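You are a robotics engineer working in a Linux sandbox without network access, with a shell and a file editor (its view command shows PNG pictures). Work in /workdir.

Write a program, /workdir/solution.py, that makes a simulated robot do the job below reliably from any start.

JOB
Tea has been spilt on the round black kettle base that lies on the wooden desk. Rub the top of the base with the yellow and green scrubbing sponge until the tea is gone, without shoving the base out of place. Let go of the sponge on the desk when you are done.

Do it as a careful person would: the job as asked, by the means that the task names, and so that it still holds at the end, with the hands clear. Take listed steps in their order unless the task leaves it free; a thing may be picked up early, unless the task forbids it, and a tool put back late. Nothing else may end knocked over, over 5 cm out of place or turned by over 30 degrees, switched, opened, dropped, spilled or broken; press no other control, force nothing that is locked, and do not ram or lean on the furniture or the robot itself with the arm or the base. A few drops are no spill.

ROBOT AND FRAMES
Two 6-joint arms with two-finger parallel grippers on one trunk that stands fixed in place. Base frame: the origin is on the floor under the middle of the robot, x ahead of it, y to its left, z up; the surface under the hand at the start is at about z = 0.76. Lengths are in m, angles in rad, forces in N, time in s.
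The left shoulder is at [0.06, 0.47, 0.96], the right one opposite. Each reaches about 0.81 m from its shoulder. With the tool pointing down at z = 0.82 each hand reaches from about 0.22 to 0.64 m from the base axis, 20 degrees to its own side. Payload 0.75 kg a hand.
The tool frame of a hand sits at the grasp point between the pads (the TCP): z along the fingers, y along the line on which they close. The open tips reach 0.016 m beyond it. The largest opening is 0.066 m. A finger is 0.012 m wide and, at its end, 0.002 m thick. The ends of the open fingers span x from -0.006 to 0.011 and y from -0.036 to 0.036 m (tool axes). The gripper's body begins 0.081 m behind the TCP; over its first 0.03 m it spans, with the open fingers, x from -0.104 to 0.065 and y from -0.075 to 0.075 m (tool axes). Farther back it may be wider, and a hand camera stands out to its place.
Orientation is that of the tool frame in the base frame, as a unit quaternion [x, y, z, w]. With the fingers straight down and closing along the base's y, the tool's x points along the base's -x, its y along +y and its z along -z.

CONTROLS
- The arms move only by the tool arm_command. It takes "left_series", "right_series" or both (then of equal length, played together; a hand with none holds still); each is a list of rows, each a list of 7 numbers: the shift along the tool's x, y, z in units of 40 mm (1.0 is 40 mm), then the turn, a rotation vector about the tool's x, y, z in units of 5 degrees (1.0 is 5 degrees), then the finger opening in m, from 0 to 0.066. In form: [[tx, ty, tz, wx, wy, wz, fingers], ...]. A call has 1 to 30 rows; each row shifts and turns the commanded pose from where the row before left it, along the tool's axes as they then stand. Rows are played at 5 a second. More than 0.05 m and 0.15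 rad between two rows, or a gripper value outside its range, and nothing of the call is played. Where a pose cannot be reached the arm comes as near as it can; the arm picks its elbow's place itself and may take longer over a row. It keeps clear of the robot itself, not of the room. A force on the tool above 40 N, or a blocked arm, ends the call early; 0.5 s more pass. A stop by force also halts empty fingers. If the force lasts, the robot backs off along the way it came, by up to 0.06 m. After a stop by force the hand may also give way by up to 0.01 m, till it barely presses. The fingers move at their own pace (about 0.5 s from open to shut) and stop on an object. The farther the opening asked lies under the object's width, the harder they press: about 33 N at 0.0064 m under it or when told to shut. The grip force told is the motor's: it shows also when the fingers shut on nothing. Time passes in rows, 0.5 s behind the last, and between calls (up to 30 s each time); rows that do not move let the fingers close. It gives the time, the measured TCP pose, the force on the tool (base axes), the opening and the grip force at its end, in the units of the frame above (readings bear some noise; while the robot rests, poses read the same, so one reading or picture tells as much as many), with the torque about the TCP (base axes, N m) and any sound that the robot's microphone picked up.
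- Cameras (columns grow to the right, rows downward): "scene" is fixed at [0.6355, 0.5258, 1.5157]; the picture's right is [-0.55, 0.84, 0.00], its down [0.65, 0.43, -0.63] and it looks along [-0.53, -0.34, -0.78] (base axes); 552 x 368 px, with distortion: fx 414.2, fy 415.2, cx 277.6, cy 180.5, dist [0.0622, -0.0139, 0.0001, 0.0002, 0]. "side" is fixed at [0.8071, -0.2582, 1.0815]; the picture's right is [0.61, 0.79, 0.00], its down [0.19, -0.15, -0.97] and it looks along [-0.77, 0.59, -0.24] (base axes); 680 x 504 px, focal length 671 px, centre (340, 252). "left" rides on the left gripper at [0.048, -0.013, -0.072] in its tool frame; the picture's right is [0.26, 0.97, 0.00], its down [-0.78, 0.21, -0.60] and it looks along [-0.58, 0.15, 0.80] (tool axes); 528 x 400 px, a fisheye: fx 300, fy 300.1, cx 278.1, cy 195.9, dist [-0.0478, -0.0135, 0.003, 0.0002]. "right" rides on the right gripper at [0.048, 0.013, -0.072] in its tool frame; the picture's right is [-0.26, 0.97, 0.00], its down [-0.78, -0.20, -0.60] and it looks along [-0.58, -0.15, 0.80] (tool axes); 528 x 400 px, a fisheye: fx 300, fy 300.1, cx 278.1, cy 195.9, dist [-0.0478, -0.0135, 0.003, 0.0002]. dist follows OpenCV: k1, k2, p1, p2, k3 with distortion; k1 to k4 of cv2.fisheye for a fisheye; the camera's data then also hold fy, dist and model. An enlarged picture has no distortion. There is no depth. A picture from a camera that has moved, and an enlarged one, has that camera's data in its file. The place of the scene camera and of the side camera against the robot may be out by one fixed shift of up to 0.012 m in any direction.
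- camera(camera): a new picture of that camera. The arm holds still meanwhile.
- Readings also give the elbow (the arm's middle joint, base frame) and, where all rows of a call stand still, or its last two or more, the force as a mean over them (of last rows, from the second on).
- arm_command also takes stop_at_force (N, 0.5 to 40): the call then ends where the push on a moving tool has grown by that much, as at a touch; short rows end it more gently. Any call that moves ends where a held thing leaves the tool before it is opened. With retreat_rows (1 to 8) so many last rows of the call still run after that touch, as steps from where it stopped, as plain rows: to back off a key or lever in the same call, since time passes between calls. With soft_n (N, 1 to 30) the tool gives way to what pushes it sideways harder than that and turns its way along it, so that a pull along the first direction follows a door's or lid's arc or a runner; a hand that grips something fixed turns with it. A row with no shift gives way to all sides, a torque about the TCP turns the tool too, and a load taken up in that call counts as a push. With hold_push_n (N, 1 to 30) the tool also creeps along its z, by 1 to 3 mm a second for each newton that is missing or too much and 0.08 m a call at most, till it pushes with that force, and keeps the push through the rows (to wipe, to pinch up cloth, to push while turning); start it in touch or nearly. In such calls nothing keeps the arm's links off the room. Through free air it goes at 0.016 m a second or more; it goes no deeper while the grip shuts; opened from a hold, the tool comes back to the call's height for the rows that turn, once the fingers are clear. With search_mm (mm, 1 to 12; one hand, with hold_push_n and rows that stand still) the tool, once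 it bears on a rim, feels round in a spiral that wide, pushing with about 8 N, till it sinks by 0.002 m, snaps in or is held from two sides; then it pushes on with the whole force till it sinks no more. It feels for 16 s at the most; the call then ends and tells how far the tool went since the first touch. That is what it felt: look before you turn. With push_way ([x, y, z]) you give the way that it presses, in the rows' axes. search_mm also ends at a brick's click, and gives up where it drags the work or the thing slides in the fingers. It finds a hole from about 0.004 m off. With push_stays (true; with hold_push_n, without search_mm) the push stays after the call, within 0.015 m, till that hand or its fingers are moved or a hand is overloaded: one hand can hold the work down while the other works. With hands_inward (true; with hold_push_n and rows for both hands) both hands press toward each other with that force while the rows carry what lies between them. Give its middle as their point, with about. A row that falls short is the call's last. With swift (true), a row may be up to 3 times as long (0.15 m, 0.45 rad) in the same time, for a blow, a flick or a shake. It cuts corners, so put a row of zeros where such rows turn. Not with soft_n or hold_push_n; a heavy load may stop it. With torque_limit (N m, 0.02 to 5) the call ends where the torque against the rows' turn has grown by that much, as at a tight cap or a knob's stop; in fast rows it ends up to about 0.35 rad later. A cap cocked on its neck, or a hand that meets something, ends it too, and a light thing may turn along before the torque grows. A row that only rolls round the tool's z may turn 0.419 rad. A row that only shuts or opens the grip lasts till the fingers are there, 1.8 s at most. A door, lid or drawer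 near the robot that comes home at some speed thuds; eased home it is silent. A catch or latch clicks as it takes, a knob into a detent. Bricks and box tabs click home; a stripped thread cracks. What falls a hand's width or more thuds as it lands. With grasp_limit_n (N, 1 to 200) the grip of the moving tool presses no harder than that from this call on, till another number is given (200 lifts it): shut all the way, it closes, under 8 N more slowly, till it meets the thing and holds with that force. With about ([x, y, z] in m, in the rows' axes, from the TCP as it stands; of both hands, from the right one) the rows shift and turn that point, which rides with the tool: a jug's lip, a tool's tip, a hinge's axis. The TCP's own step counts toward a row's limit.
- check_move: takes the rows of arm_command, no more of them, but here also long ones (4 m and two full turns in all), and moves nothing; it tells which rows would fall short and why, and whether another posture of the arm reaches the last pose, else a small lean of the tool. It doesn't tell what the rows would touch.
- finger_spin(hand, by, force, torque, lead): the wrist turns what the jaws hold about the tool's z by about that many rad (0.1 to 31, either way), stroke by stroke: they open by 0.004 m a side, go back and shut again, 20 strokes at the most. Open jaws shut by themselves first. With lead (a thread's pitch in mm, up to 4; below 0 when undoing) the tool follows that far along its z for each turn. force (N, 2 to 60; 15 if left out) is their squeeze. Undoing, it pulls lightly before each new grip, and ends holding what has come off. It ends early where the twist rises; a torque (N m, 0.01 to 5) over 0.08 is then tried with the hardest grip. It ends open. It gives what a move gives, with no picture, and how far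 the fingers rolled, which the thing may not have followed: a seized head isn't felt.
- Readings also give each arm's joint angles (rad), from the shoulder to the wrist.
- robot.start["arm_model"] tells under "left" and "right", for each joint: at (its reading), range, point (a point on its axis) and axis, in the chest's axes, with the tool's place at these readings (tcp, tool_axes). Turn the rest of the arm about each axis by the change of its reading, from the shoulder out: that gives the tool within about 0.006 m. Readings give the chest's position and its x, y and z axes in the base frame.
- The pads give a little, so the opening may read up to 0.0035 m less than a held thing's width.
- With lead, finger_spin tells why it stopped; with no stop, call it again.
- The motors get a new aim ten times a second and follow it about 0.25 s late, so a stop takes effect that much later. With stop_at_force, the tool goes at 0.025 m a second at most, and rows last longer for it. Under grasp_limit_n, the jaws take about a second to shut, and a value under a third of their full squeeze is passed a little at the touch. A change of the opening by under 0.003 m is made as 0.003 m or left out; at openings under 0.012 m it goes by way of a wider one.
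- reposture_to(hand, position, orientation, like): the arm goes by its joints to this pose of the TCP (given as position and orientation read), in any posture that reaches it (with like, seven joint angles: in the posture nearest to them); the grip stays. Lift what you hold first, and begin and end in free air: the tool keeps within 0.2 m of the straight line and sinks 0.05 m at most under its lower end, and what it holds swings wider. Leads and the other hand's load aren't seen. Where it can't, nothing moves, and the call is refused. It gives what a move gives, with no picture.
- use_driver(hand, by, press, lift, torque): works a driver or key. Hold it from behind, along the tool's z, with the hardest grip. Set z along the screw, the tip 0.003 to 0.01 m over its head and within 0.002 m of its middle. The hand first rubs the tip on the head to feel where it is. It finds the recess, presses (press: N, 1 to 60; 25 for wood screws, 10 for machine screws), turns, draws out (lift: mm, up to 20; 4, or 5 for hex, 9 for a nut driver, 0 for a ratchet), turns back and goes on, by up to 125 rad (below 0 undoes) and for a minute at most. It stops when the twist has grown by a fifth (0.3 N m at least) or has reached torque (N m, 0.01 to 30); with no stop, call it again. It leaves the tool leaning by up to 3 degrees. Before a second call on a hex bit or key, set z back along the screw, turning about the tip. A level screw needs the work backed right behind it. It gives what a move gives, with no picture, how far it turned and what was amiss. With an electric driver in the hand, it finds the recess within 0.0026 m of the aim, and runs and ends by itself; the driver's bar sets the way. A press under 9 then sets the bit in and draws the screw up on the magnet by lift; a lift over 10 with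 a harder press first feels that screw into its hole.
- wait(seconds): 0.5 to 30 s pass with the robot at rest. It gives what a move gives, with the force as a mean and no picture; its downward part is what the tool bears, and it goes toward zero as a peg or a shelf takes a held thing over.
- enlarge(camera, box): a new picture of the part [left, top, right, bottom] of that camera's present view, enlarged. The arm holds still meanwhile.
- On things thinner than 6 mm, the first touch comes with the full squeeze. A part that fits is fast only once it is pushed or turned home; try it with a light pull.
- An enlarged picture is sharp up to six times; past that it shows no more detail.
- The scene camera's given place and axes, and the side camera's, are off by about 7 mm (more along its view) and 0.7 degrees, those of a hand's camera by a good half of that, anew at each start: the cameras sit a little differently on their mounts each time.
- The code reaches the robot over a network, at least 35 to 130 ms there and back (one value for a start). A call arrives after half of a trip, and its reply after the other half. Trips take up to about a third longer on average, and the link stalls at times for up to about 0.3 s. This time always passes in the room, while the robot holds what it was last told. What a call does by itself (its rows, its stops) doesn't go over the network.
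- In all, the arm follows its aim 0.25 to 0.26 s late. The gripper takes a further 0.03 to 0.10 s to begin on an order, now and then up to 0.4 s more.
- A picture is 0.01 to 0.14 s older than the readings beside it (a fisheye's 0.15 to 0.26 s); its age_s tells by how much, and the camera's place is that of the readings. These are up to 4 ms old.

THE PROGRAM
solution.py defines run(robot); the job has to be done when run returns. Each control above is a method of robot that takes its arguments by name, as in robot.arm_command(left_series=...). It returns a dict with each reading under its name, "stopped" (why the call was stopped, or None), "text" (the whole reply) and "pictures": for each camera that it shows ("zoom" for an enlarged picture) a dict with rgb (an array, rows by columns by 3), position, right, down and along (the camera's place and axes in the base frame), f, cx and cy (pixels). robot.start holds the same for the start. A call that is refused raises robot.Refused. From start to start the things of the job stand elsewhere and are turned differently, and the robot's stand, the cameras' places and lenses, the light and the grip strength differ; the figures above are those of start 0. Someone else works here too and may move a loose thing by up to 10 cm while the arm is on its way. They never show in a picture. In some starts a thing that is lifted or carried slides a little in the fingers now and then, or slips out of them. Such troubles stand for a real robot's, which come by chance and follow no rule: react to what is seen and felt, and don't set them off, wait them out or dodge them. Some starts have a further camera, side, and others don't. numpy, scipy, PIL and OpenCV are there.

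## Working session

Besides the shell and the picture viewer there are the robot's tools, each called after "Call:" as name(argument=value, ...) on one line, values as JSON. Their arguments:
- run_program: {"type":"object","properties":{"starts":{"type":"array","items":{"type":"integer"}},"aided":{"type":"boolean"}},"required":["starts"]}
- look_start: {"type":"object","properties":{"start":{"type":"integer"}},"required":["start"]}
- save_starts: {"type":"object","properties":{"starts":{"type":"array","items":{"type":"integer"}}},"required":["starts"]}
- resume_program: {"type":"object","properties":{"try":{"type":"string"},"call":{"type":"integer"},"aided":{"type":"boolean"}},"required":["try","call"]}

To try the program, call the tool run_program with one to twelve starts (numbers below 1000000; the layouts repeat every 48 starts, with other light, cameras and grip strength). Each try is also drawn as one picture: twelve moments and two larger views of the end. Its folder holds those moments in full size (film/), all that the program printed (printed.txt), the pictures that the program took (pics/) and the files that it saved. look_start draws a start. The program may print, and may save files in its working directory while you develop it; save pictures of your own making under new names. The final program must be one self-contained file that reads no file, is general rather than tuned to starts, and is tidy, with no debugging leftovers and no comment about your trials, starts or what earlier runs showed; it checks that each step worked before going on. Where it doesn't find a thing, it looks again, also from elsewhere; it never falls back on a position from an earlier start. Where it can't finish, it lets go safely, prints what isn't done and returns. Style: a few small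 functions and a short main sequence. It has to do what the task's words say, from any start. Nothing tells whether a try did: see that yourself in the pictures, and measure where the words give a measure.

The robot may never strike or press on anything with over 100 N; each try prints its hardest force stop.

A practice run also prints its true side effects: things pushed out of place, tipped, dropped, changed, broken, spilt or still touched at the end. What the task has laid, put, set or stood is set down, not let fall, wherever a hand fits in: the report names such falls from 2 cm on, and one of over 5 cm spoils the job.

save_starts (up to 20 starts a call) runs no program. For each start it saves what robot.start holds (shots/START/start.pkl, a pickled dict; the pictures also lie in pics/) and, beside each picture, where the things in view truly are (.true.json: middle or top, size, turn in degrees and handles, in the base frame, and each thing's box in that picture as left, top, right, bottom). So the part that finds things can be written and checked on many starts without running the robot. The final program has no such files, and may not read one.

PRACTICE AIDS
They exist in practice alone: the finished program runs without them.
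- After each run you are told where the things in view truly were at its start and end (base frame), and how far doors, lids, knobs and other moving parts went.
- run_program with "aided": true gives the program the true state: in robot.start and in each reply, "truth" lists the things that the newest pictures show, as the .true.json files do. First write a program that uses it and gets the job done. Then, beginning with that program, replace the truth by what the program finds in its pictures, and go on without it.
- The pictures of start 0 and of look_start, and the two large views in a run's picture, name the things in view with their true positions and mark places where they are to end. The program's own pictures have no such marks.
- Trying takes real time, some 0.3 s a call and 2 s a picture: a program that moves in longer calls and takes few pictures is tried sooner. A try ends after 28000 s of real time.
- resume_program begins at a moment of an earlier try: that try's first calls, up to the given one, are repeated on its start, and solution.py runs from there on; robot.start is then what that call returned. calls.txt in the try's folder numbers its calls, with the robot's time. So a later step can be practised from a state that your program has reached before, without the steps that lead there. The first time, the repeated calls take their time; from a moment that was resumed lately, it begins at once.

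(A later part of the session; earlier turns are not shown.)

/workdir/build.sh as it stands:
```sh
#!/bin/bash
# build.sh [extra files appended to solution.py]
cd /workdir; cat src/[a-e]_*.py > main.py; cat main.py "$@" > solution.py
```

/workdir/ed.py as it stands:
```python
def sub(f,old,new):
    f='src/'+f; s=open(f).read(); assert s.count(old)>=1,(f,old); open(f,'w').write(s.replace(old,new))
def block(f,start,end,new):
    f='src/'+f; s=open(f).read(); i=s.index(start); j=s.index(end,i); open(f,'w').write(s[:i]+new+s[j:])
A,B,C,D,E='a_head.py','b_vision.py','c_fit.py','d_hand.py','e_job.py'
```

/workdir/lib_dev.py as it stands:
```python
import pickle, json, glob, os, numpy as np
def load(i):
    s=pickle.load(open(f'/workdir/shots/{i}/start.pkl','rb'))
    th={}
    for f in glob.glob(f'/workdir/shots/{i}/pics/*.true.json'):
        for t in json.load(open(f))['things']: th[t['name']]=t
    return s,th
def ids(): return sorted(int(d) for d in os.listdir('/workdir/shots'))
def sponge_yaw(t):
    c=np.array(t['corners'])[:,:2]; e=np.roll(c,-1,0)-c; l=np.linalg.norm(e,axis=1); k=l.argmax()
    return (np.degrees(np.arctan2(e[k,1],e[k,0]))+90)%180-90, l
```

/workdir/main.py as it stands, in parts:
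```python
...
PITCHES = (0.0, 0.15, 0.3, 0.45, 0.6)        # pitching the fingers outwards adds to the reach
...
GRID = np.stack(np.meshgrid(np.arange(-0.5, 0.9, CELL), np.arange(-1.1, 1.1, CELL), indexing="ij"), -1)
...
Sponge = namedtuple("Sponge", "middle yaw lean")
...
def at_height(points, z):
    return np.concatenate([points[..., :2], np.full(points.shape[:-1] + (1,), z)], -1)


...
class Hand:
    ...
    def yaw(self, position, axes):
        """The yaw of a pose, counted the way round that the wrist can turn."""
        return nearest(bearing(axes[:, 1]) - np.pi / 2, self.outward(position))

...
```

View /workdir/my/a.png

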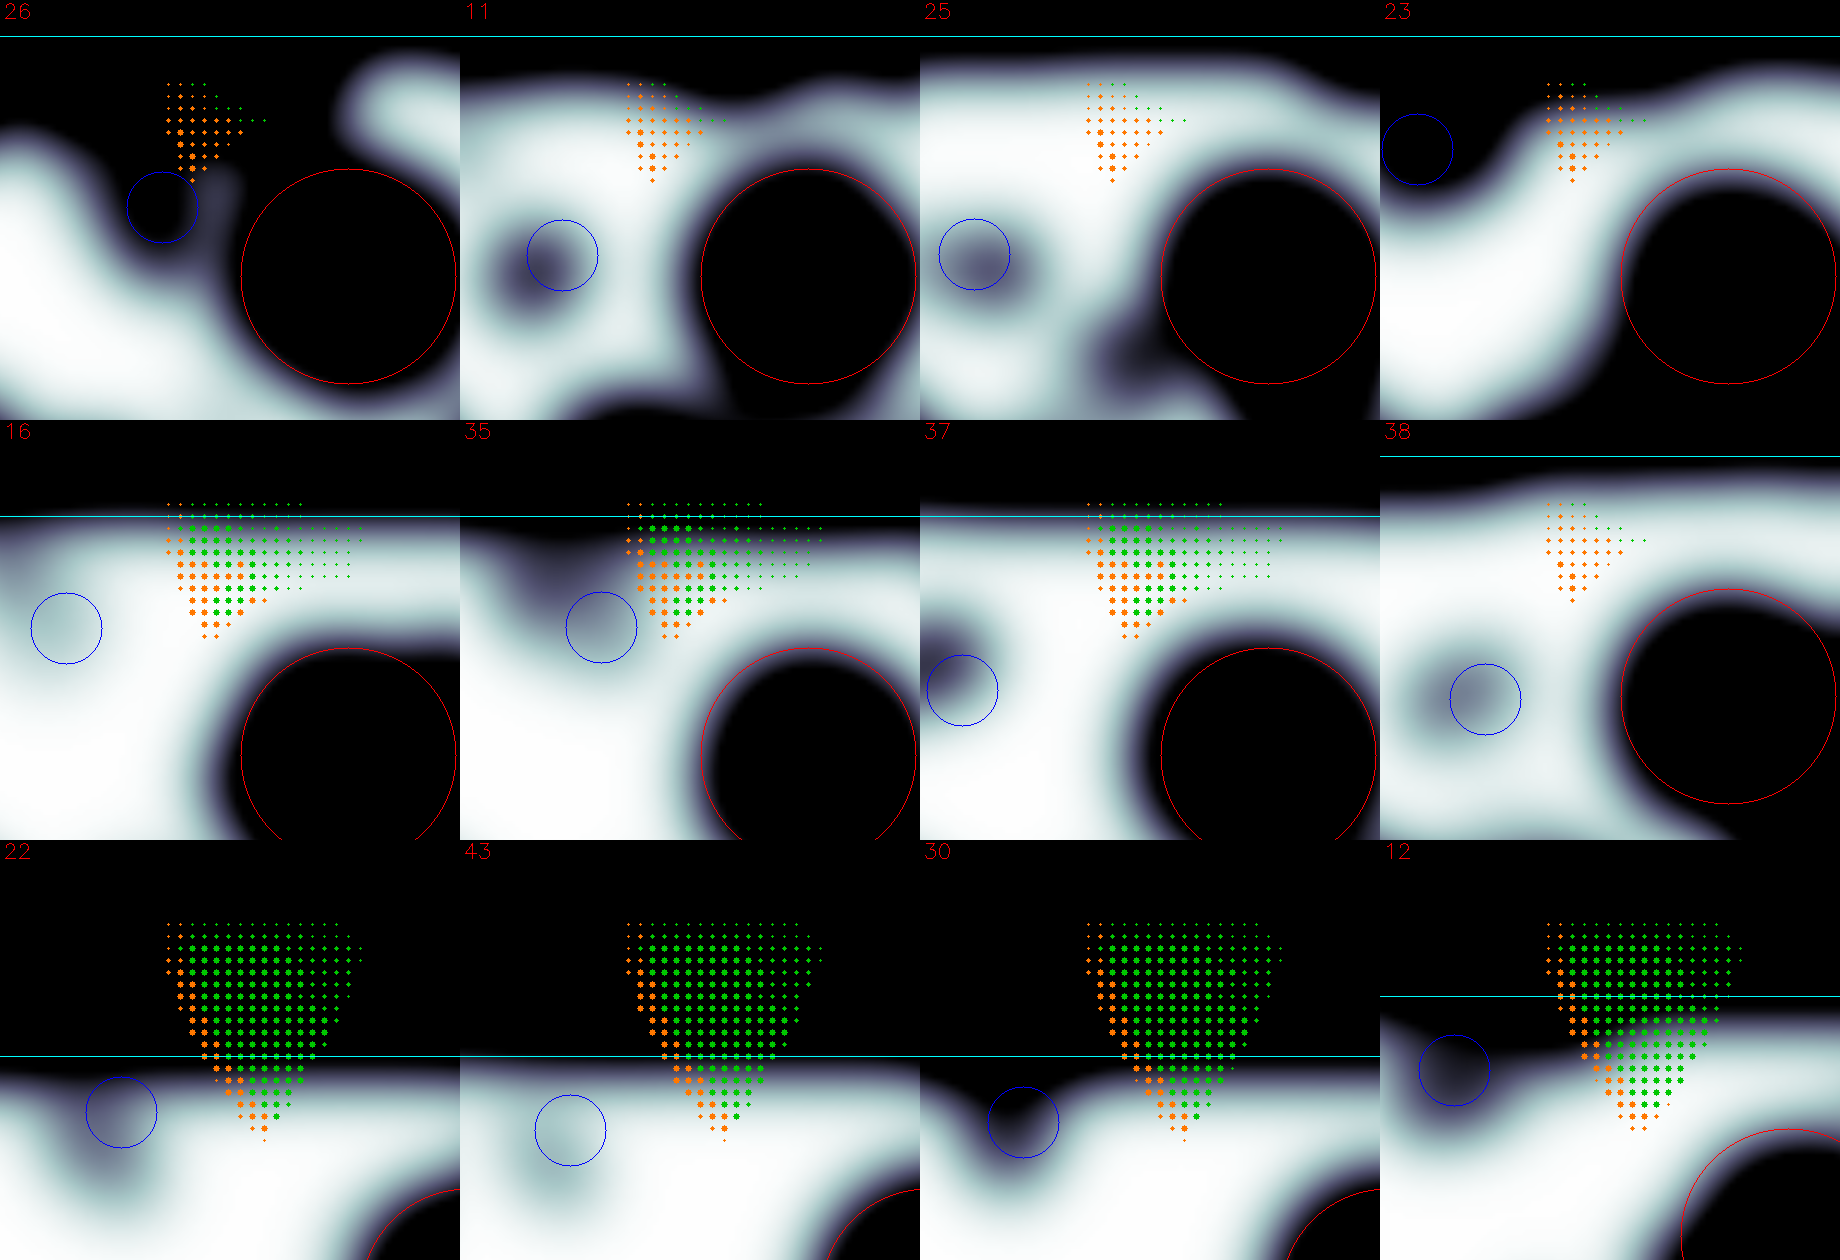

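```bash
cd /workdir && python3 - <<'EOF'
from ed import *
block(E,'    usable, now = free','            sponge = Sponge(at_height(cell, top)','''    now, swings = hand.yaw(hand.position, hand.axes), sorted(np.arange(-12, 12) * np.pi / 12, key=abs)
    for pitches, usable in ((PITCHES[:2], (bare > 0.8) & (stretch < -0.01)), (PITCHES[:4], free & (stretch < 0.03))):
        for cell, swing in product(GRID[usable][np.argsort(cost[usable])][:1000], swings):
''')
EOF
sed -n '/^def free_place/,/^def put_down/p' src/e_job.py; ./build.sh hooks.py; OMP_NUM_THREADS=1 timeout 550 python3 t_free.py | awk -F'|' '{print $1"|"$2}' | grep -E "e-|e[0-9] |e1[0-9] |Trouble|L0\.[3-6]|T[0-9]|d[2-9]"
```

```text
def free_place(desk, base, hand, taker):
    """Where and how this hand can lay the sponge on bare desk for a taker, near the line from its home to the base."""
    (home, bare), top = desk, min(hand.seen.middle[2], DESK_Z + SPONGE[2] + 0.008)
    way = (base.middle - home)[:2]
    aside = apart(GRID, home[:2] + np.clip((GRID - home[:2]) @ way / (way @ way + 1e-9), 0, 1)[..., None] * way)
    gap = apart(GRID, base.middle) - BASE_RADIUS
    stretch = np.maximum(apart(GRID, hand.shoulder), apart(GRID, taker.shoulder)) - REACH
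    cost = aside + 0.2 * apart(GRID, home) - 0.3 * bare + np.maximum(stretch + 0.07, 0) + np.maximum(0.085 - gap, 0)
    free = (gap > 0.055) & ((aside < 0.035) | (bare > 0.4))
    now, swings = hand.yaw(hand.position, hand.axes), sorted(np.arange(-12, 12) * np.pi / 12, key=abs)
    for pitches, usable in ((PITCHES[:2], (bare > 0.8) & (stretch < -0.01)), (PITCHES[:4], free & (stretch < 0.03))):
        for cell, swing in product(GRID[usable][np.argsort(cost[usable])][:1000], swings):
            sponge = Sponge(at_height(cell, top), now + swing, hand.seen.lean)
            spine = cell + np.outer([-0.015, 0.025, 0.025 + SLIDE], heading(sponge.yaw)[:2])
            if (sample(free, (spine - GRID[0, 0])[:, ::-1] / CELL).all()
                    and can_grasp(hand, sponge, hand.grip, 0.01) and can_take(taker, sponge, pitches)):
                return sponge
    raise Trouble("there is no free place for the sponge")


def put_down(hand, place):
0 h49: L0.0 e71 d363 | L0.0 e71 d363 
3 h2: L0.0 e8 d181 | L0.0 e18 d181 
5 h55: R0.0 e66 L0.15 e42 d152 | R0.0 e66 L0.3 e42 d152 
6 h141: R0.0 e138 L0.45 e141 d155 | R0.0 e138 L0.0 e141 d155 
11 h125: R0.0 e56 L0.45 e53 d160 | R0.0 e56 L0.45 e53 d160 
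12 h15: R0.0 e26 L0.0 e29 d162 | R0.0 e18 L0.15 e34 d161 
16 h39: R0.0 e31 L0.0 e7 d174 | R0.0 e31 L0.0 e7 d171 
21 h116: R0.0 e50 L0.15 e36 d211 | R0.0 e50 L0.15 e36 d211 
22 h-1: R0.0 e29 L0.45 e54 d174 | R0.0 e9 L0.3 e54 d174 
23 h51: R0.0 e62 L0.45 e42 d160 | R0.0 e62 L0.45 e42 d160 
25 h146: R0.0 e16 L0.15 e11 d161 | R0.0 e16 L0.15 e11 d161 
26 h93:  Trouble('there is no free place for the sponge') |  Trouble('there is no free place for the sponge') 
30 h-2: R0.0 e20 L0.45 e54 d174 | R0.0 e17 L0.45 e54 d174 
35 h58: R0.0 e16 L0.15 e28 d160 | R0.0 e2 L0.15 e18 d157 
37 h99: R0.0 e20 L0.0 e12 d170 | R0.0 e20 L0.45 e13 d174 
38 h155: R0.0 e17 L0.15 e18 d151 | R0.0 e17 L0.15 e18 d151 
43 h4: R0.0 e19 L0.0 e32 d174 | R0.0 e19 L0.0 e32 d174 
45 h79: R0.0 e101 L0.0 e15 d148 | R0.0 e101 L0.0 e15 d148 
46 h517: L0.0 e406 d264 | L0.0 e406 d264 
47 h70: R0.0 e37 L0.6 e124 d175 | R0.0 e37 L0.0 e110 d175 
```

Call:
run_program(starts=[12026,12011,12025,12023,12030,12027,12013,12003,12000,12037], aided=true)

```text
start 12026: the program ran to its end; ended at 181 s after 137 calls; force stops 0; side effects: none; picture: runs/039_start12026/film.png
truly, at the start (base frame, m): sponge middle [0.333, -0.085, 0.776]; kettle base middle [0.39, 0.07, 0.771], turned -90.0 degrees; soldering station power switch middle [0.56, -0.204, 0.819], turned to -12.0 degrees (shut -12.0, open 12.0); iron cord middle [0.554, 0.077, 0.795]; soldering station heat dial middle [0.556, -0.166, 0.788], turned to 0.0 degrees (shut 0.0, open 180.0); solder reel middle [0.512, -0.26, 0.796], turned -90.0 degrees; gooseneck holder middle [0.443, 0.339, 0.801], turned -90.0 degrees; soldering iron middle [0.541, 0.413, 0.869], turned -6.0 degrees; parts bag middle [0.585, 0.24, 0.77], turned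 -75.0 degrees; soldering station middle [0.623, -0.16, 0.805], turned -90.0 degrees; driver board middle [0.505, -0.36, 0.764], turned -82.0 degrees; usb stick middle [0.484, 0.399, 0.764], turned 110.0 degrees; cordless drill trigger middle [0.69, 0.307, 0.935], slid to -0.0 (shut 0.0, open 0.008); screwdriver middle [0.617, 0.456, 1.055], turned -90.0 degrees; small measuring cup middle [0.575, 0.365, 0.785], turned -90.0 degrees; cordless drill middle [0.69, 0.284, 0.885], turned 180.0 degrees
truly, at the end (base frame, m): sponge middle [0.252, 0.182, 0.776]; needle-nose pliers middle [0.406, 0.448, 0.765], turned -140.0 degrees; soldering iron middle [0.541, 0.413, 0.869], turned -6.0 degrees; gooseneck holder middle [0.443, 0.339, 0.801], turned -90.0 degrees; usb stick middle [0.484, 0.399, 0.764], turned 110.0 degrees; flux brush middle [0.465, -0.56, 0.769], turned -90.0 degrees; lithium cell middle [0.498, -0.481, 0.769], turned -85.0 degrees; driver board middle [0.505, -0.36, 0.764], turned -82.0 degrees; test cradle clamp middle [0.55, -0.593, 0.847], turned to 105.0 degrees (shut 0.0, open 105.0); iron stand middle [0.553, 0.468, 0.826], turned -90.0 degrees; solder reel middle [0.512, -0.26, 0.796], turned -90.0 degrees; grey tool tub middle [0.662, 0.525, 0.988], turned -90.0 degrees; small measuring cup middle [0.575, 0.365, 0.785], turned -90.0 degrees; lithium cell middle [0.56, -0.491, 0.769], turned -85.0 degrees; small top drawer middle [0.654, 0.525, 0.903], slid to 0.0 (shut 0.0, open 0.085); drill chuck middle [0.69, 0.377, 0.982], turned to -0.0 degrees (shut 0.0, open 360.0)
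truly, parts that move: soldering station power switch turns from -12 (shut) to 12 (open) degrees: -12 at the start, -12 to -12 on the way, -12 at the end; soldering station heat dial turns from 0 (shut) to 180 (open) degrees: 0 at the start, 0 to 0 on the way, 0 at the end; cordless drill trigger slides from 0 (shut) to 8 (open) mm: -0 at the start, -0 to -0 on the way, -0 at the end; test cradle clamp turns from 0 (shut) to 105 (open) degrees: 105 at the start, 105 to 105 on the way, 105 at the end; small top drawer slides from 0 (shut) to 85 (open) mm: 0 at the start, 0 to 0 on the way, 0 at the end; drill chuck turns from 0 (shut) to 360 (open) degrees: -0 at the start, -0 to -0 on the way, -0 at the end
 t16 find_tea 2655 [-43, 0, -6]
 t52 pick_up right [25, 23, 0] 4.9
 t105 pick_up left [26, 25, 0] 5.3
 t174 find_tea 0 0
[180] The tea is gone and the sponge lies on the desk.

start 12011: the program ran to its end; ended at 173 s after 136 calls; force stops 0; side effects: none; picture: runs/039_start12011/film.png
truly, at the start (base frame, m): sponge middle [0.373, -0.135, 0.776]; solder reel middle [0.512, -0.26, 0.796], turned -90.0 degrees; soldering station power switch middle [0.56, -0.204, 0.819], turned to -12.0 degrees (shut -12.0, open 12.0); driver board middle [0.505, -0.36, 0.764], turned -82.0 degrees; kettle base middle [0.39, 0.07, 0.771], turned -90.0 degrees; plywood tag middle [0.595, -0.37, 0.762], turned -96.0 degrees; soldering station heat dial middle [0.556, -0.166, 0.788], turned to 0.0 degrees (shut 0.0, open 180.0); lithium cell middle [0.498, -0.481, 0.769], turned -85.0 degrees; soldering station middle [0.623, -0.16, 0.805], turned -90.0 degrees; lithium cell middle [0.56, -0.491, 0.769], turned -85.0 degrees; iron cord middle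 [0.554, 0.077, 0.795]; test cradle clamp middle [0.55, -0.593, 0.847], turned to 105.0 degrees (shut 0.0, open 105.0); flux brush middle [0.465, -0.56, 0.769], turned -90.0 degrees; drill charging dock middle [0.735, -0.355, 0.772], turned -90.0 degrees; gooseneck holder middle [0.443, 0.339, 0.801], turned -90.0 degrees; cell charger test button middle [0.69, -0.525, 0.797], slid to -0.0 (shut 0.0, open 0.003)
truly, at the end (base frame, m): sponge middle [0.261, -0.021, 0.776]; needle-nose pliers middle [0.406, 0.448, 0.765], turned -140.0 degrees; soldering iron middle [0.541, 0.413, 0.869], turned -6.0 degrees; gooseneck holder middle [0.443, 0.339, 0.801], turned -90.0 degrees; usb stick middle [0.484, 0.399, 0.764], turned 110.0 degrees; lithium cell middle [0.498, -0.481, 0.769], turned -85.0 degrees; flux brush middle [0.465, -0.56, 0.769], turned -90.0 degrees; driver board middle [0.505, -0.36, 0.764], turned -82.0 degrees; test cradle clamp middle [0.55, -0.593, 0.847], turned to 105.0 degrees (shut 0.0, open 105.0); iron stand middle [0.553, 0.468, 0.826], turned -90.0 degrees; solder reel middle [0.512, -0.26, 0.796], turned -90.0 degrees; grey tool tub middle [0.662, 0.525, 0.988], turned -90.0 degrees; lithium cell middle [0.56, -0.491, 0.769], turned -85.0 degrees; small measuring cup middle [0.575, 0.365, 0.785], turned -90.0 degrees; small top drawer middle [0.654, 0.525, 0.903], slid to 0.0 (shut 0.0, open 0.085); soldering station power switch middle [0.56, -0.204, 0.819], turned to -12.0 degrees (shut -12.0, open 12.0)
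truly, parts that move: soldering station power switch turns from -12 (shut) to 12 (open) degrees: -12 at the start, -12 to -12 on the way, -12 at the end; soldering station heat dial turns from 0 (shut) to 180 (open) degrees: 0 at the start, 0 to 0 on the way, 0 at the end; test cradle clamp turns from 0 (shut) to 105 (open) degrees: 105 at the start, 105 to 105 on the way, 105 at the end; cell charger test button slides from 0 (shut) to 3 (open) mm: -0 at the start, -0 to -0 on the way, -0 at the end; cordless drill trigger slides from 0 (shut) to 8 (open) mm: -0 at the start, -0 to -0 on the way, -0 at the end; small middle drawer slides from 0 (shut) to 85 (open) mm: 0 at the start, 0 to 0 on the way, 0 at the end; small top drawer slides from 0 (shut) to 85 (open) mm: 0 at the start, 0 to 0 on the way, 0 at the end
 t15 find_tea 2353 [-42, 3, -6]
 t50 pick_up right [29, 20, 0] 3.8
 t100 pick_up left [27, 21, 150] 5.3
 t167 find_tea 0 0
[172] The tea is gone and the sponge lies on the desk.

start 12025: the program ran to its end; ended at 163 s after 130 calls; force stops 0; side effects: none; picture: runs/039_start12025/film.png
truly, at the start (base frame, m): sponge middle [0.372, -0.175, 0.776]; soldering station power switch middle [0.56, -0.204, 0.819], turned to -12.0 degrees (shut -12.0, open 12.0); kettle base middle [0.39, 0.07, 0.771], turned -90.0 degrees; solder reel middle [0.512, -0.26, 0.796], turned -90.0 degrees; soldering station heat dial middle [0.556, -0.166, 0.788], turned to 0.0 degrees (shut 0.0, open 180.0); driver board middle [0.505, -0.36, 0.764], turned -82.0 degrees; iron cord middle [0.554, 0.077, 0.795]; soldering station middle [0.623, -0.16, 0.805], turned -90.0 degrees; plywood tag middle [0.595, -0.37, 0.762], turned -96.0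 degrees; gooseneck holder middle [0.443, 0.339, 0.801], turned -90.0 degrees; soldering iron middle [0.541, 0.413, 0.869], turned -6.0 degrees; lithium cell middle [0.498, -0.481, 0.769], turned -85.0 degrees; parts bag middle [0.585, 0.24, 0.77], turned -75.0 degrees; lithium cell middle [0.56, -0.491, 0.769], turned -85.0 degrees; cordless drill trigger middle [0.69, 0.307, 0.935], slid to -0.0 (shut 0.0, open 0.008); usb stick middle [0.484, 0.399, 0.764], turned 110.0 degrees
truly, at the end (base frame, m): sponge middle [0.262, -0.041, 0.776]; needle-nose pliers middle [0.406, 0.448, 0.765], turned -140.0 degrees; soldering iron middle [0.541, 0.413, 0.869], turned -6.0 degrees; gooseneck holder middle [0.443, 0.339, 0.801], turned -90.0 degrees; usb stick middle [0.484, 0.399, 0.764], turned 110.0 degrees; flux brush middle [0.465, -0.56, 0.769], turned -90.0 degrees; lithium cell middle [0.498, -0.481, 0.769], turned -85.0 degrees; driver board middle [0.505, -0.36, 0.764], turned -82.0 degrees; test cradle clamp middle [0.55, -0.593, 0.847], turned to 105.0 degrees (shut 0.0, open 105.0); iron stand middle [0.553, 0.468, 0.826], turned -90.0 degrees; solder reel middle [0.512, -0.26, 0.796], turned -90.0 degrees; grey tool tub middle [0.662, 0.525, 0.988], turned -90.0 degrees; small measuring cup middle [0.575, 0.365, 0.785], turned -90.0 degrees; lithium cell middle [0.56, -0.491, 0.769], turned -85.0 degrees; small top drawer middle [0.654, 0.525, 0.903], slid to 0.0 (shut 0.0, open 0.085); plywood tag middle [0.595, -0.37, 0.762], turned -96.0 degrees
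truly, parts that move: soldering station power switch turns from -12 (shut) to 12 (open) degrees: -12 at the start, -12 to -12 on the way, -12 at the end; soldering station heat dial turns from 0 (shut) to 180 (open) degrees: 0 at the start, 0 to 0 on the way, 0 at the end; cordless drill trigger slides from 0 (shut) to 8 (open) mm: -0 at the start, -0 to -0 on the way, -0 at the end; test cradle clamp turns from 0 (shut) to 105 (open) degrees: 105 at the start, 105 to 105 on the way, 105 at the end; small top drawer slides from 0 (shut) to 85 (open) mm: 0 at the start, 0 to 0 on the way, 0 at the end; small middle drawer slides from 0 (shut) to 85 (open) mm: 0 at the start, 0 to 0 on the way, 0 at the end; drill chuck turns from 0 (shut) to 360 (open) degrees: -0 at the start, -0 to -0 on the way, -0 at the end
 t14 find_tea 2383 [-41, 1, -6]
 t46 pick_up right [26, 23, 0] 5.2
 t92 pick_up left [25, 22, 150] 5.2
 t158 find_tea 0 0
[163] The tea is gone and the sponge lies on the desk.

start 12023: the program ran to its end; ended at 247 s after 200 calls; force stops 0; side effects: none; picture: runs/039_start12023/film.png
truly, at the start (base frame, m): sponge middle [0.285, -0.189, 0.776]; kettle base middle [0.39, 0.07, 0.771], turned -90.0 degrees; iron cord middle [0.554, 0.078, 0.795]; solder reel middle [0.512, -0.26, 0.796], turned -90.0 degrees; soldering station power switch middle [0.56, -0.204, 0.819], turned to -12.0 degrees (shut -12.0, open 12.0); driver board middle [0.505, -0.36, 0.764], turned -82.0 degrees; soldering station heat dial middle [0.556, -0.166, 0.788], turned to 0.0 degrees (shut 0.0, open 180.0); gooseneck holder middle [0.443, 0.339, 0.801], turned -90.0 degrees; soldering iron middle [0.541, 0.413, 0.869], turned -6.0 degrees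; parts bag middle [0.585, 0.24, 0.77], turned -75.0 degrees; lithium cell middle [0.498, -0.481, 0.769], turned -85.0 degrees; plywood tag middle [0.595, -0.37, 0.762], turned -96.0 degrees; soldering station middle [0.623, -0.16, 0.805], turned -90.0 degrees; lithium cell middle [0.561, -0.491, 0.769], turned -85.0 degrees; flux brush middle [0.465, -0.56, 0.769], turned -90.0 degrees; cordless drill trigger middle [0.69, 0.307, 0.935], slid to -0.0 (shut 0.0, open 0.008)
truly, at the end (base frame, m): sponge middle [0.271, 0.164, 0.776]; soldering iron middle [0.541, 0.413, 0.869], turned -6.0 degrees; needle-nose pliers middle [0.406, 0.448, 0.765], turned -140.0 degrees; gooseneck holder middle [0.443, 0.339, 0.801], turned -90.0 degrees; usb stick middle [0.484, 0.399, 0.764], turned 110.0 degrees; lithium cell middle [0.498, -0.481, 0.769], turned -85.0 degrees; flux brush middle [0.465, -0.56, 0.769], turned -90.0 degrees; driver board middle [0.505, -0.36, 0.764], turned -82.0 degrees; test cradle clamp middle [0.55, -0.593, 0.847], turned to 105.0 degrees (shut 0.0, open 105.0); iron stand middle [0.553, 0.468, 0.826], turned -90.0 degrees; solder reel middle [0.512, -0.26, 0.796], turned -90.0 degrees; lithium cell middle [0.561, -0.491, 0.769], turned -85.0 degrees; small top drawer middle [0.653, 0.525, 0.903], slid to 0.0 (shut 0.0, open 0.085); soldering station power switch middle [0.56, -0.204, 0.819], turned to -12.0 degrees (shut -12.0, open 12.0); plywood tag middle [0.595, -0.37, 0.762], turned -96.0 degrees; small middle drawer middle [0.653, 0.525, 0.843], slid to 0.0 (shut 0.0, open 0.085)
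truly, parts that move: soldering station power switch turns from -12 (shut) to 12 (open) degrees: -12 at the start, -12 to -12 on the way, -12 at the end; soldering station heat dial turns from 0 (shut) to 180 (open) degrees: 0 at the start, 0 to 0 on the way, 0 at the end; cordless drill trigger slides from 0 (shut) to 8 (open) mm: -0 at the start, -0 to -0 on the way, -0 at the end; test cradle clamp turns from 0 (shut) to 105 (open) degrees: 105 at the start, 105 to 105 on the way, 105 at the end; small top drawer slides from 0 (shut) to 85 (open) mm: 0 at the start, 0 to 0 on the way, 0 at the end; small middle drawer slides from 0 (shut) to 85 (open) mm: 0 at the start, 0 to 0 on the way, 0 at the end
 t14 find_tea 2610 [-42, 3, -6]
 t48 pick_up right [29, 21, 0] 4.8
 t99 pick_up left [25, 24, 450] 5.7
[102] Beginning again: the kettle base is no longer where it was.
 t144 find_tea 2600 [-43, 3, -6]
 t174 pick_up left [27, 21, 0] 5.1
 t241 find_tea 0 0
[246] The tea is gone and the sponge lies on the desk.

start 12030: the program ran to its end; ended at 521 s after 477 calls; force stops 0; side effects: none; picture: runs/039_start12030/film.png
truly, at the start (base frame, m): sponge middle [0.395, -0.134, 0.776]; kettle base middle [0.54, 0.17, 0.771], turned -90.0 degrees; solder reel middle [0.662, -0.16, 0.796], turned -90.0 degrees; gooseneck holder middle [0.593, 0.439, 0.801], turned -90.0 degrees; driver board middle [0.655, -0.26, 0.764], turned -82.0 degrees; iron cord middle [0.704, 0.177, 0.795]; soldering station power switch middle [0.71, -0.104, 0.819], turned to -12.0 degrees (shut -12.0, open 12.0); soldering station heat dial middle [0.706, -0.066, 0.788], turned to 0.0 degrees (shut 0.0, open 180.0); soldering iron middle [0.691, 0.513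, 0.869], turned -6.0 degrees; lithium cell middle [0.648, -0.381, 0.769], turned -85.0 degrees; parts bag middle [0.735, 0.34, 0.77], turned -75.0 degrees; usb stick middle [0.634, 0.499, 0.764], turned 110.0 degrees; needle-nose pliers middle [0.556, 0.548, 0.765], turned -140.0 degrees; flux brush middle [0.615, -0.46, 0.769], turned -90.0 degrees; plywood tag middle [0.745, -0.27, 0.762], turned -96.0 degrees; soldering station middle [0.773, -0.06, 0.805], turned -90.0 degrees
truly, at the end (base frame, m): sponge middle [0.53, 0.016, 0.776]; gooseneck holder middle [0.593, 0.439, 0.801], turned -90.0 degrees; needle-nose pliers middle [0.556, 0.548, 0.765], turned -140.0 degrees; flux brush middle [0.615, -0.46, 0.769], turned -90.0 degrees
truly, parts that move: soldering station power switch turns from -12 (shut) to 12 (open) degrees: -12 at the start, -12 to -12 on the way, -12 at the end; soldering station heat dial turns from 0 (shut) to 180 (open) degrees: 0 at the start, 0 to 0 on the way, 0 at the end; cordless drill trigger slides from 0 (shut) to 8 (open) mm: -0 at the start, -0 to -0 on the way, -0 at the end
 t14 find_tea 2589 [-42, 4, -6]
 t43 pick_up right [25, 18, 0] 5.1
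[178] Beginning again: the fingers did not get round the sponge.
 t195 find_tea 2577 [-42, 3, -6]
[318] Beginning again: the fingers did not get round the sponge.
 t335 find_tea 2553 [-42, 4, -6]
[362] Beginning again: the sponge lies out of the left hand's reach.
 t378 find_tea 2553 [-42, 4, -6]
[388] Beginning again: the sponge lies out of the right hand's reach.
 t405 find_tea 2565 [-42, 3, -6]
[416] Beginning again: the sponge lies out of the right hand's reach.
 t433 find_tea 2562 [-42, 3, -6]
[444] Beginning again: the sponge lies out of the right hand's reach.
 t461 find_tea 2563 [-42, 4, -6]
[471] Beginning again: the sponge lies out of the right hand's reach.
 t488 find_tea 2591 [-42, 3, -6]
[499] Beginning again: the sponge lies out of the right hand's reach.
 t516 find_tea 2577 [-42, 4, -6]
[521] Not done: the tea is not wiped up.

start 12027: the program ran to its end; ended at 194 s after 148 calls; force stops 0; side effects: none; picture: runs/039_start12027/film.png
truly, at the start (base frame, m): sponge middle [0.453, -0.053, 0.776]; kettle base middle [0.44, 0.12, 0.771], turned -90.0 degrees; iron cord middle [0.604, 0.128, 0.795]; gooseneck holder middle [0.493, 0.389, 0.801], turned -90.0 degrees; soldering station power switch middle [0.61, -0.154, 0.819], turned to -12.0 degrees (shut -12.0, open 12.0); solder reel middle [0.562, -0.21, 0.796], turned -90.0 degrees; soldering station heat dial middle [0.606, -0.116, 0.788], turned to 0.0 degrees (shut 0.0, open 180.0); parts bag middle [0.635, 0.29, 0.77], turned -75.0 degrees; soldering iron middle [0.591, 0.463, 0.869], turned -6.0 degrees; driver board middle [0.555, -0.31, 0.764], turned -82.0 degrees; usb stick middle [0.534, 0.449, 0.764], turned 110.0 degrees; soldering station middle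 [0.673, -0.11, 0.805], turned -90.0 degrees; small measuring cup middle [0.625, 0.415, 0.785], turned -90.0 degrees; needle-nose pliers middle [0.456, 0.498, 0.765], turned -140.0 degrees; cordless drill trigger middle [0.74, 0.357, 0.935], slid to -0.0 (shut 0.0, open 0.008); cordless drill middle [0.74, 0.334, 0.885], turned 180.0 degrees
truly, at the end (base frame, m): sponge middle [0.358, -0.019, 0.776]; gooseneck holder middle [0.493, 0.389, 0.801], turned -90.0 degrees; needle-nose pliers middle [0.456, 0.498, 0.765], turned -140.0 degrees; soldering iron middle [0.591, 0.463, 0.869], turned -6.0 degrees; flux brush middle [0.515, -0.51, 0.769], turned -90.0 degrees; usb stick middle [0.534, 0.449, 0.764], turned 110.0 degrees; lithium cell middle [0.548, -0.431, 0.769], turned -85.0 degrees; test cradle clamp middle [0.6, -0.543, 0.847], turned to 105.0 degrees (shut 0.0, open 105.0); driver board middle [0.555, -0.31, 0.764], turned -82.0 degrees; iron stand middle [0.603, 0.518, 0.826], turned -90.0 degrees; lithium cell middle [0.611, -0.441, 0.769], turned -85.0 degrees; kettle base middle [0.44, 0.12, 0.771], turned -90.0 degrees
truly, parts that move: soldering station power switch turns from -12 (shut) to 12 (open) degrees: -12 at the start, -12 to -12 on the way, -12 at the end; soldering station heat dial turns from 0 (shut) to 180 (open) degrees: 0 at the start, 0 to 0 on the way, 0 at the end; cordless drill trigger slides from 0 (shut) to 8 (open) mm: -0 at the start, -0 to -0 on the way, -0 at the end; test cradle clamp turns from 0 (shut) to 105 (open) degrees: 105 at the start, 105 to 105 on the way, 105 at the end; small monitor power switch turns from -12 (shut) to 12 (open) degrees: -12 at the start, -12 to -12 on the way, -12 at the end
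 t15 find_tea 2580 [-43, 4, -6]
 t47 pick_up right [29, 19, 450] 5.4
 t96 pick_up left [30, 22, 0] 4.0
 t173 find_tea TROUBLE the kettle base is no longer where it was
[173] Beginning again: the kettle base is no longer where it was.
 t188 find_tea 0 0
[193] The tea is gone and the sponge lies on the desk.

start 12013: the program ran to its end; ended at 186 s after 133 calls; force stops 0; side effects: none; picture: runs/039_start12013/film.png
truly, at the start (base frame, m): sponge middle [0.399, -0.05, 0.776]; kettle base middle [0.39, 0.12, 0.771], turned -90.0 degrees; soldering iron middle [0.541, 0.463, 0.869], turned -6.0 degrees; gooseneck holder middle [0.443, 0.389, 0.801], turned -90.0 degrees; iron cord middle [0.554, 0.127, 0.795]; parts bag middle [0.585, 0.29, 0.77], turned -75.0 degrees; usb stick middle [0.484, 0.449, 0.764], turned 110.0 degrees; cordless drill trigger middle [0.69, 0.357, 0.935], slid to -0.0 (shut 0.0, open 0.008); screwdriver middle [0.617, 0.506, 1.055], turned -90.0 degrees; soldering station power switch middle [0.56, -0.154, 0.819], turned to -12.0 degrees (shut -12.0, open 12.0); small measuring cup middle [0.575, 0.415, 0.785], turned -90.0 degrees; cordless drill middle [0.69, 0.334, 0.885], turned 180.0 degrees; needle-nose pliers middle [0.406, 0.498, 0.765], turned -140.0 degrees; solder reel middle [0.512, -0.21, 0.796], turned -90.0 degrees; drill chuck middle [0.69, 0.427, 0.982], turned to -0.0 degrees (shut 0.0, open 360.0); soldering station heat dial middle [0.556, -0.116, 0.788], turned to 0.0 degrees (shut 0.0, open 180.0)
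truly, at the end (base frame, m): sponge middle [0.325, -0.029, 0.776]; gooseneck holder middle [0.443, 0.389, 0.801], turned -90.0 degrees; soldering iron middle [0.541, 0.463, 0.869], turned -6.0 degrees; needle-nose pliers middle [0.406, 0.498, 0.765], turned -140.0 degrees; screwdriver middle [0.617, 0.506, 1.055], turned -90.0 degrees; flux brush middle [0.465, -0.51, 0.769], turned -90.0 degrees; usb stick middle [0.484, 0.449, 0.764], turned 110.0 degrees; lithium cell middle [0.498, -0.431, 0.769], turned -85.0 degrees; paint marker middle [0.616, 0.546, 1.021], turned -90.0 degrees; needle-nose pliers middle [0.608, 0.585, 1.026], turned -88.0 degrees; test cradle clamp middle [0.55, -0.543, 0.847], turned to 105.0 degrees (shut 0.0, open 105.0); driver board middle [0.505, -0.31, 0.764], turned -82.0 degrees; screwdriver middle [0.664, 0.513, 1.036], turned -90.0 degrees; iron stand middle [0.553, 0.518, 0.826], turned -90.0 degrees; screwdriver middle [0.662, 0.543, 1.034], turned -90.0 degrees; needle-nose pliers middle [0.618, 0.635, 1.025], turned -90.0 degrees
truly, parts that move: cordless drill trigger slides from 0 (shut) to 8 (open) mm: -0 at the start, -0 to -0 on the way, -0 at the end; soldering station power switch turns from -12 (shut) to 12 (open) degrees: -12 at the start, -12 to -12 on the way, -12 at the end; drill chuck turns from 0 (shut) to 360 (open) degrees: -0 at the start, -0 to -0 on the way, -0 at the end; soldering station heat dial turns from 0 (shut) to 180 (open) degrees: 0 at the start, 0 to 0 on the way, 0 at the end; test cradle clamp turns from 0 (shut) to 105 (open) degrees: 105 at the start, 105 to 105 on the way, 105 at the end
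 t16 find_tea 2584 [-42, 1, -6]
 t49 pick_up right [24, 22, 300] 5.5
 t100 pick_up left [29, 23, 0] 3.9
 t179 find_tea 0 0
[185] The tea is gone and the sponge lies on the desk.

start 12003: the program ran to its end; ended at 119 s after 96 calls; force stops 0; side effects: none; picture: runs/039_start12003/film.png
truly, at the start (base frame, m): sponge middle [0.29, 0.03, 0.776]; kettle base middle [0.44, 0.12, 0.771], turned -90.0 degrees; gooseneck holder middle [0.493, 0.389, 0.801], turned -90.0 degrees; iron cord middle [0.604, 0.127, 0.795]; soldering iron middle [0.591, 0.463, 0.869], turned -6.0 degrees; soldering station power switch middle [0.61, -0.154, 0.819], turned to -12.0 degrees (shut -12.0, open 12.0); solder reel middle [0.562, -0.21, 0.796], turned -90.0 degrees; soldering station heat dial middle [0.606, -0.116, 0.788], turned to 0.0 degrees (shut 0.0, open 180.0); parts bag middle [0.635, 0.29, 0.77], turned -75.0 degrees; usb stick middle [0.534, 0.449, 0.764], turned 110.0 degrees; needle-nose pliers middle [0.456, 0.498, 0.765], turned -140.0 degrees; small measuring cup middle [0.625, 0.415, 0.785], turned -90.0 degrees; driver board middle [0.555, -0.31, 0.764], turned -82.0 degrees; soldering station middle [0.673, -0.11, 0.805], turned -90.0 degrees; cordless drill trigger middle [0.74, 0.357, 0.935], slid to -0.0 (shut 0.0, open 0.008); cordless drill middle [0.74, 0.334, 0.885], turned 180.0 degrees
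truly, at the end (base frame, m): sponge middle [0.319, -0.004, 0.776]; gooseneck holder middle [0.493, 0.389, 0.801], turned -90.0 degrees; needle-nose pliers middle [0.456, 0.498, 0.765], turned -140.0 degrees; soldering iron middle [0.591, 0.463, 0.869], turned -6.0 degrees; flux brush middle [0.515, -0.51, 0.769], turned -90.0 degrees; usb stick middle [0.534, 0.449, 0.764], turned 110.0 degrees; lithium cell middle [0.548, -0.431, 0.769], turned -85.0 degrees; test cradle clamp middle [0.6, -0.543, 0.847], turned to 105.0 degrees (shut 0.0, open 105.0); driver board middle [0.555, -0.31, 0.764], turned -82.0 degrees; iron stand middle [0.603, 0.518, 0.826], turned -90.0 degrees; lithium cell middle [0.61, -0.441, 0.769], turned -85.0 degrees; small measuring cup middle [0.625, 0.415, 0.785], turned -90.0 degrees; kettle base middle [0.44, 0.12, 0.771], turned -90.0 degrees
truly, parts that move: soldering station power switch turns from -12 (shut) to 12 (open) degrees: -12 at the start, -12 to -12 on the way, -12 at the end; soldering station heat dial turns from 0 (shut) to 180 (open) degrees: 0 at the start, 0 to 0 on the way, 0 at the end; cordless drill trigger slides from 0 (shut) to 8 (open) mm: -0 at the start, -0 to -0 on the way, -0 at the end; drill chuck turns from 0 (shut) to 360 (open) degrees: -0 at the start, -0 to -0 on the way, -0 at the end; test cradle clamp turns from 0 (shut) to 105 (open) degrees: 105 at the start, 105 to 105 on the way, 105 at the end
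 t15 find_tea 2579 [-43, 3, -6]
 t44 pick_up left [28, 21, 0] 5.1
 t113 find_tea 0 0
[119] The tea is gone and the sponge lies on the desk.

start 12000: the program ran to its end; ended at 173 s after 131 calls; force stops 0; side effects: none; picture: runs/039_start12000/film.png
truly, at the start (base frame, m): sponge middle [0.297, 0.082, 0.776]; kettle base middle [0.39, 0.52, 0.771], turned -90.0 degrees; flux brush middle [0.465, -0.11, 0.769], turned -90.0 degrees; lithium cell middle [0.498, -0.031, 0.769], turned -85.0 degrees; driver board middle [0.505, 0.09, 0.764], turned -82.0 degrees; iron cord middle [0.554, 0.528, 0.795]; test cradle clamp middle [0.55, -0.143, 0.847], turned to 105.0 degrees (shut 0.0, open 105.0); solder reel middle [0.512, 0.19, 0.796], turned -90.0 degrees; lithium cell middle [0.561, -0.041, 0.769], turned -85.0 degrees; soldering station heat dial middle [0.556, 0.284, 0.788], turned to 0.0 degrees (shut 0.0, open 180.0); plywood tag middle [0.595, 0.08, 0.762], turned -96.0 degrees; soldering station middle [0.623, 0.29, 0.805], turned -90.0 degrees; test cradle middle [0.555, -0.21, 0.776], turned -90.0 degrees; black banana plug middle [0.593, -0.19, 0.793], turned -90.0 degrees; black test lead middle [0.612, -0.149, 0.775]; red banana plug middle [0.593, -0.23, 0.793], turned -90.0 degrees
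truly, at the end (base frame, m): sponge middle [0.317, 0.167, 0.776]; kettle base middle [0.39, 0.52, 0.771], turned -90.0 degrees; tweezers middle [0.47, -0.485, 0.763], turned -2.0 degrees; sensor board middle [0.485, -0.36, 0.764], turned -85.0 degrees; spliced lead middle [0.51, -0.55, 0.764], turned -80.0 degrees; iron cord middle [0.554, 0.528, 0.795]; blinker board middle [0.55, -0.38, 0.764], turned -102.0 degrees; soldering station power switch middle [0.56, 0.246, 0.819], turned to -12.0 degrees (shut -12.0, open 12.0); soldering station heat dial middle [0.556, 0.284, 0.788], turned to 0.0 degrees (shut 0.0, open 180.0); solder reel middle [0.512, 0.19, 0.796], turned -90.0 degrees; test cradle clamp middle [0.55, -0.143, 0.847], turned to 105.0 degrees (shut 0.0, open 105.0); heat gun trigger middle [0.585, -0.685, 0.868], slid to -0.0 (shut 0.0, open 0.008); wire reel middle [0.62, -0.48, 0.774], turned -90.0 degrees; heat gun middle [0.575, -0.685, 0.857], turned -90.0 degrees
truly, parts that move: test cradle clamp turns from 0 (shut) to 105 (open) degrees: 105 at the start, 105 to 105 on the way, 105 at the end; soldering station heat dial turns from 0 (shut) to 180 (open) degrees: 0 at the start, 0 to 0 on the way, 0 at the end; heat gun trigger slides from 0 (shut) to 8 (open) mm: -0 at the start, -0 to -0 on the way, -0 at the end; soldering station power switch turns from -12 (shut) to 12 (open) degrees: -12 at the start, -12 to -12 on the way, -12 at the end; cordless drill trigger slides from 0 (shut) to 8 (open) mm: -0 at the start, -0 to -0 on the way, -0 at the end
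 t16 find_tea 2498 [-42, -1, -6]
[49]  t49 clings True S[300, 83, 787, 813] B([390, 520], -90.0)
 t92 pick_up left [27, 22, 0] 4.9
 t167 find_tea 0 0
[172] The tea is gone and the sponge lies on the desk.

start 12037: the program ran to its end; ended at 187 s after 130 calls; force stops 0; side effects: none; picture: runs/039_start12037/film.png
truly, at the start (base frame, m): sponge middle [0.385, -0.185, 0.776]; kettle base middle [0.44, 0.07, 0.771], turned -90.0 degrees; soldering station power switch middle [0.61, -0.204, 0.819], turned to -12.0 degrees (shut -12.0, open 12.0); solder reel middle [0.562, -0.26, 0.796], turned -90.0 degrees; soldering station heat dial middle [0.606, -0.166, 0.788], turned to 0.0 degrees (shut 0.0, open 180.0); iron cord middle [0.604, 0.077, 0.795]; driver board middle [0.555, -0.36, 0.764], turned -82.0 degrees; gooseneck holder middle [0.493, 0.339, 0.801], turned -90.0 degrees; soldering station middle [0.673, -0.16, 0.805], turned -90.0 degrees
truly, at the end (base frame, m): sponge middle [0.323, -0.043, 0.776]; needle-nose pliers middle [0.456, 0.448, 0.765], turned -140.0 degrees; gooseneck holder middle [0.493, 0.339, 0.801], turned -90.0 degrees; soldering iron middle [0.591, 0.413, 0.869], turned -6.0 degrees; usb stick middle [0.534, 0.399, 0.764], turned 110.0 degrees; flux brush middle [0.515, -0.56, 0.769], turned -90.0 degrees; lithium cell middle [0.548, -0.481, 0.769], turned -85.0 degrees; driver board middle [0.555, -0.36, 0.764], turned -82.0 degrees; test cradle clamp middle [0.6, -0.593, 0.847], turned to 105.0 degrees (shut 0.0, open 105.0); iron stand middle [0.603, 0.468, 0.826], turned -90.0 degrees; solder reel middle [0.562, -0.26, 0.796], turned -90.0 degrees; lithium cell middle [0.61, -0.491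, 0.769], turned -85.0 degrees; small measuring cup middle [0.625, 0.365, 0.785], turned -90.0 degrees
truly, parts that move: soldering station power switch turns from -12 (shut) to 12 (open) degrees: -12 at the start, -12 to -12 on the way, -12 at the end; soldering station heat dial turns from 0 (shut) to 180 (open) degrees: 0 at the start, 0 to 0 on the way, 0 at the end; test cradle clamp turns from 0 (shut) to 105 (open) degrees: 105 at the start, 105 to 105 on the way, 105 at the end; cordless drill trigger slides from 0 (shut) to 8 (open) mm: -0 at the start, -0 to -0 on the way, -0 at the end
 t16 find_tea 2292 [-41, 1, -6]
 t50 pick_up right [27, 20, 0] 5.2
 t101 pick_up left [23, 21, 0] 5.0
 t181 find_tea 0 0
[187] The tea is gone and the sponge lies on the desk.
```

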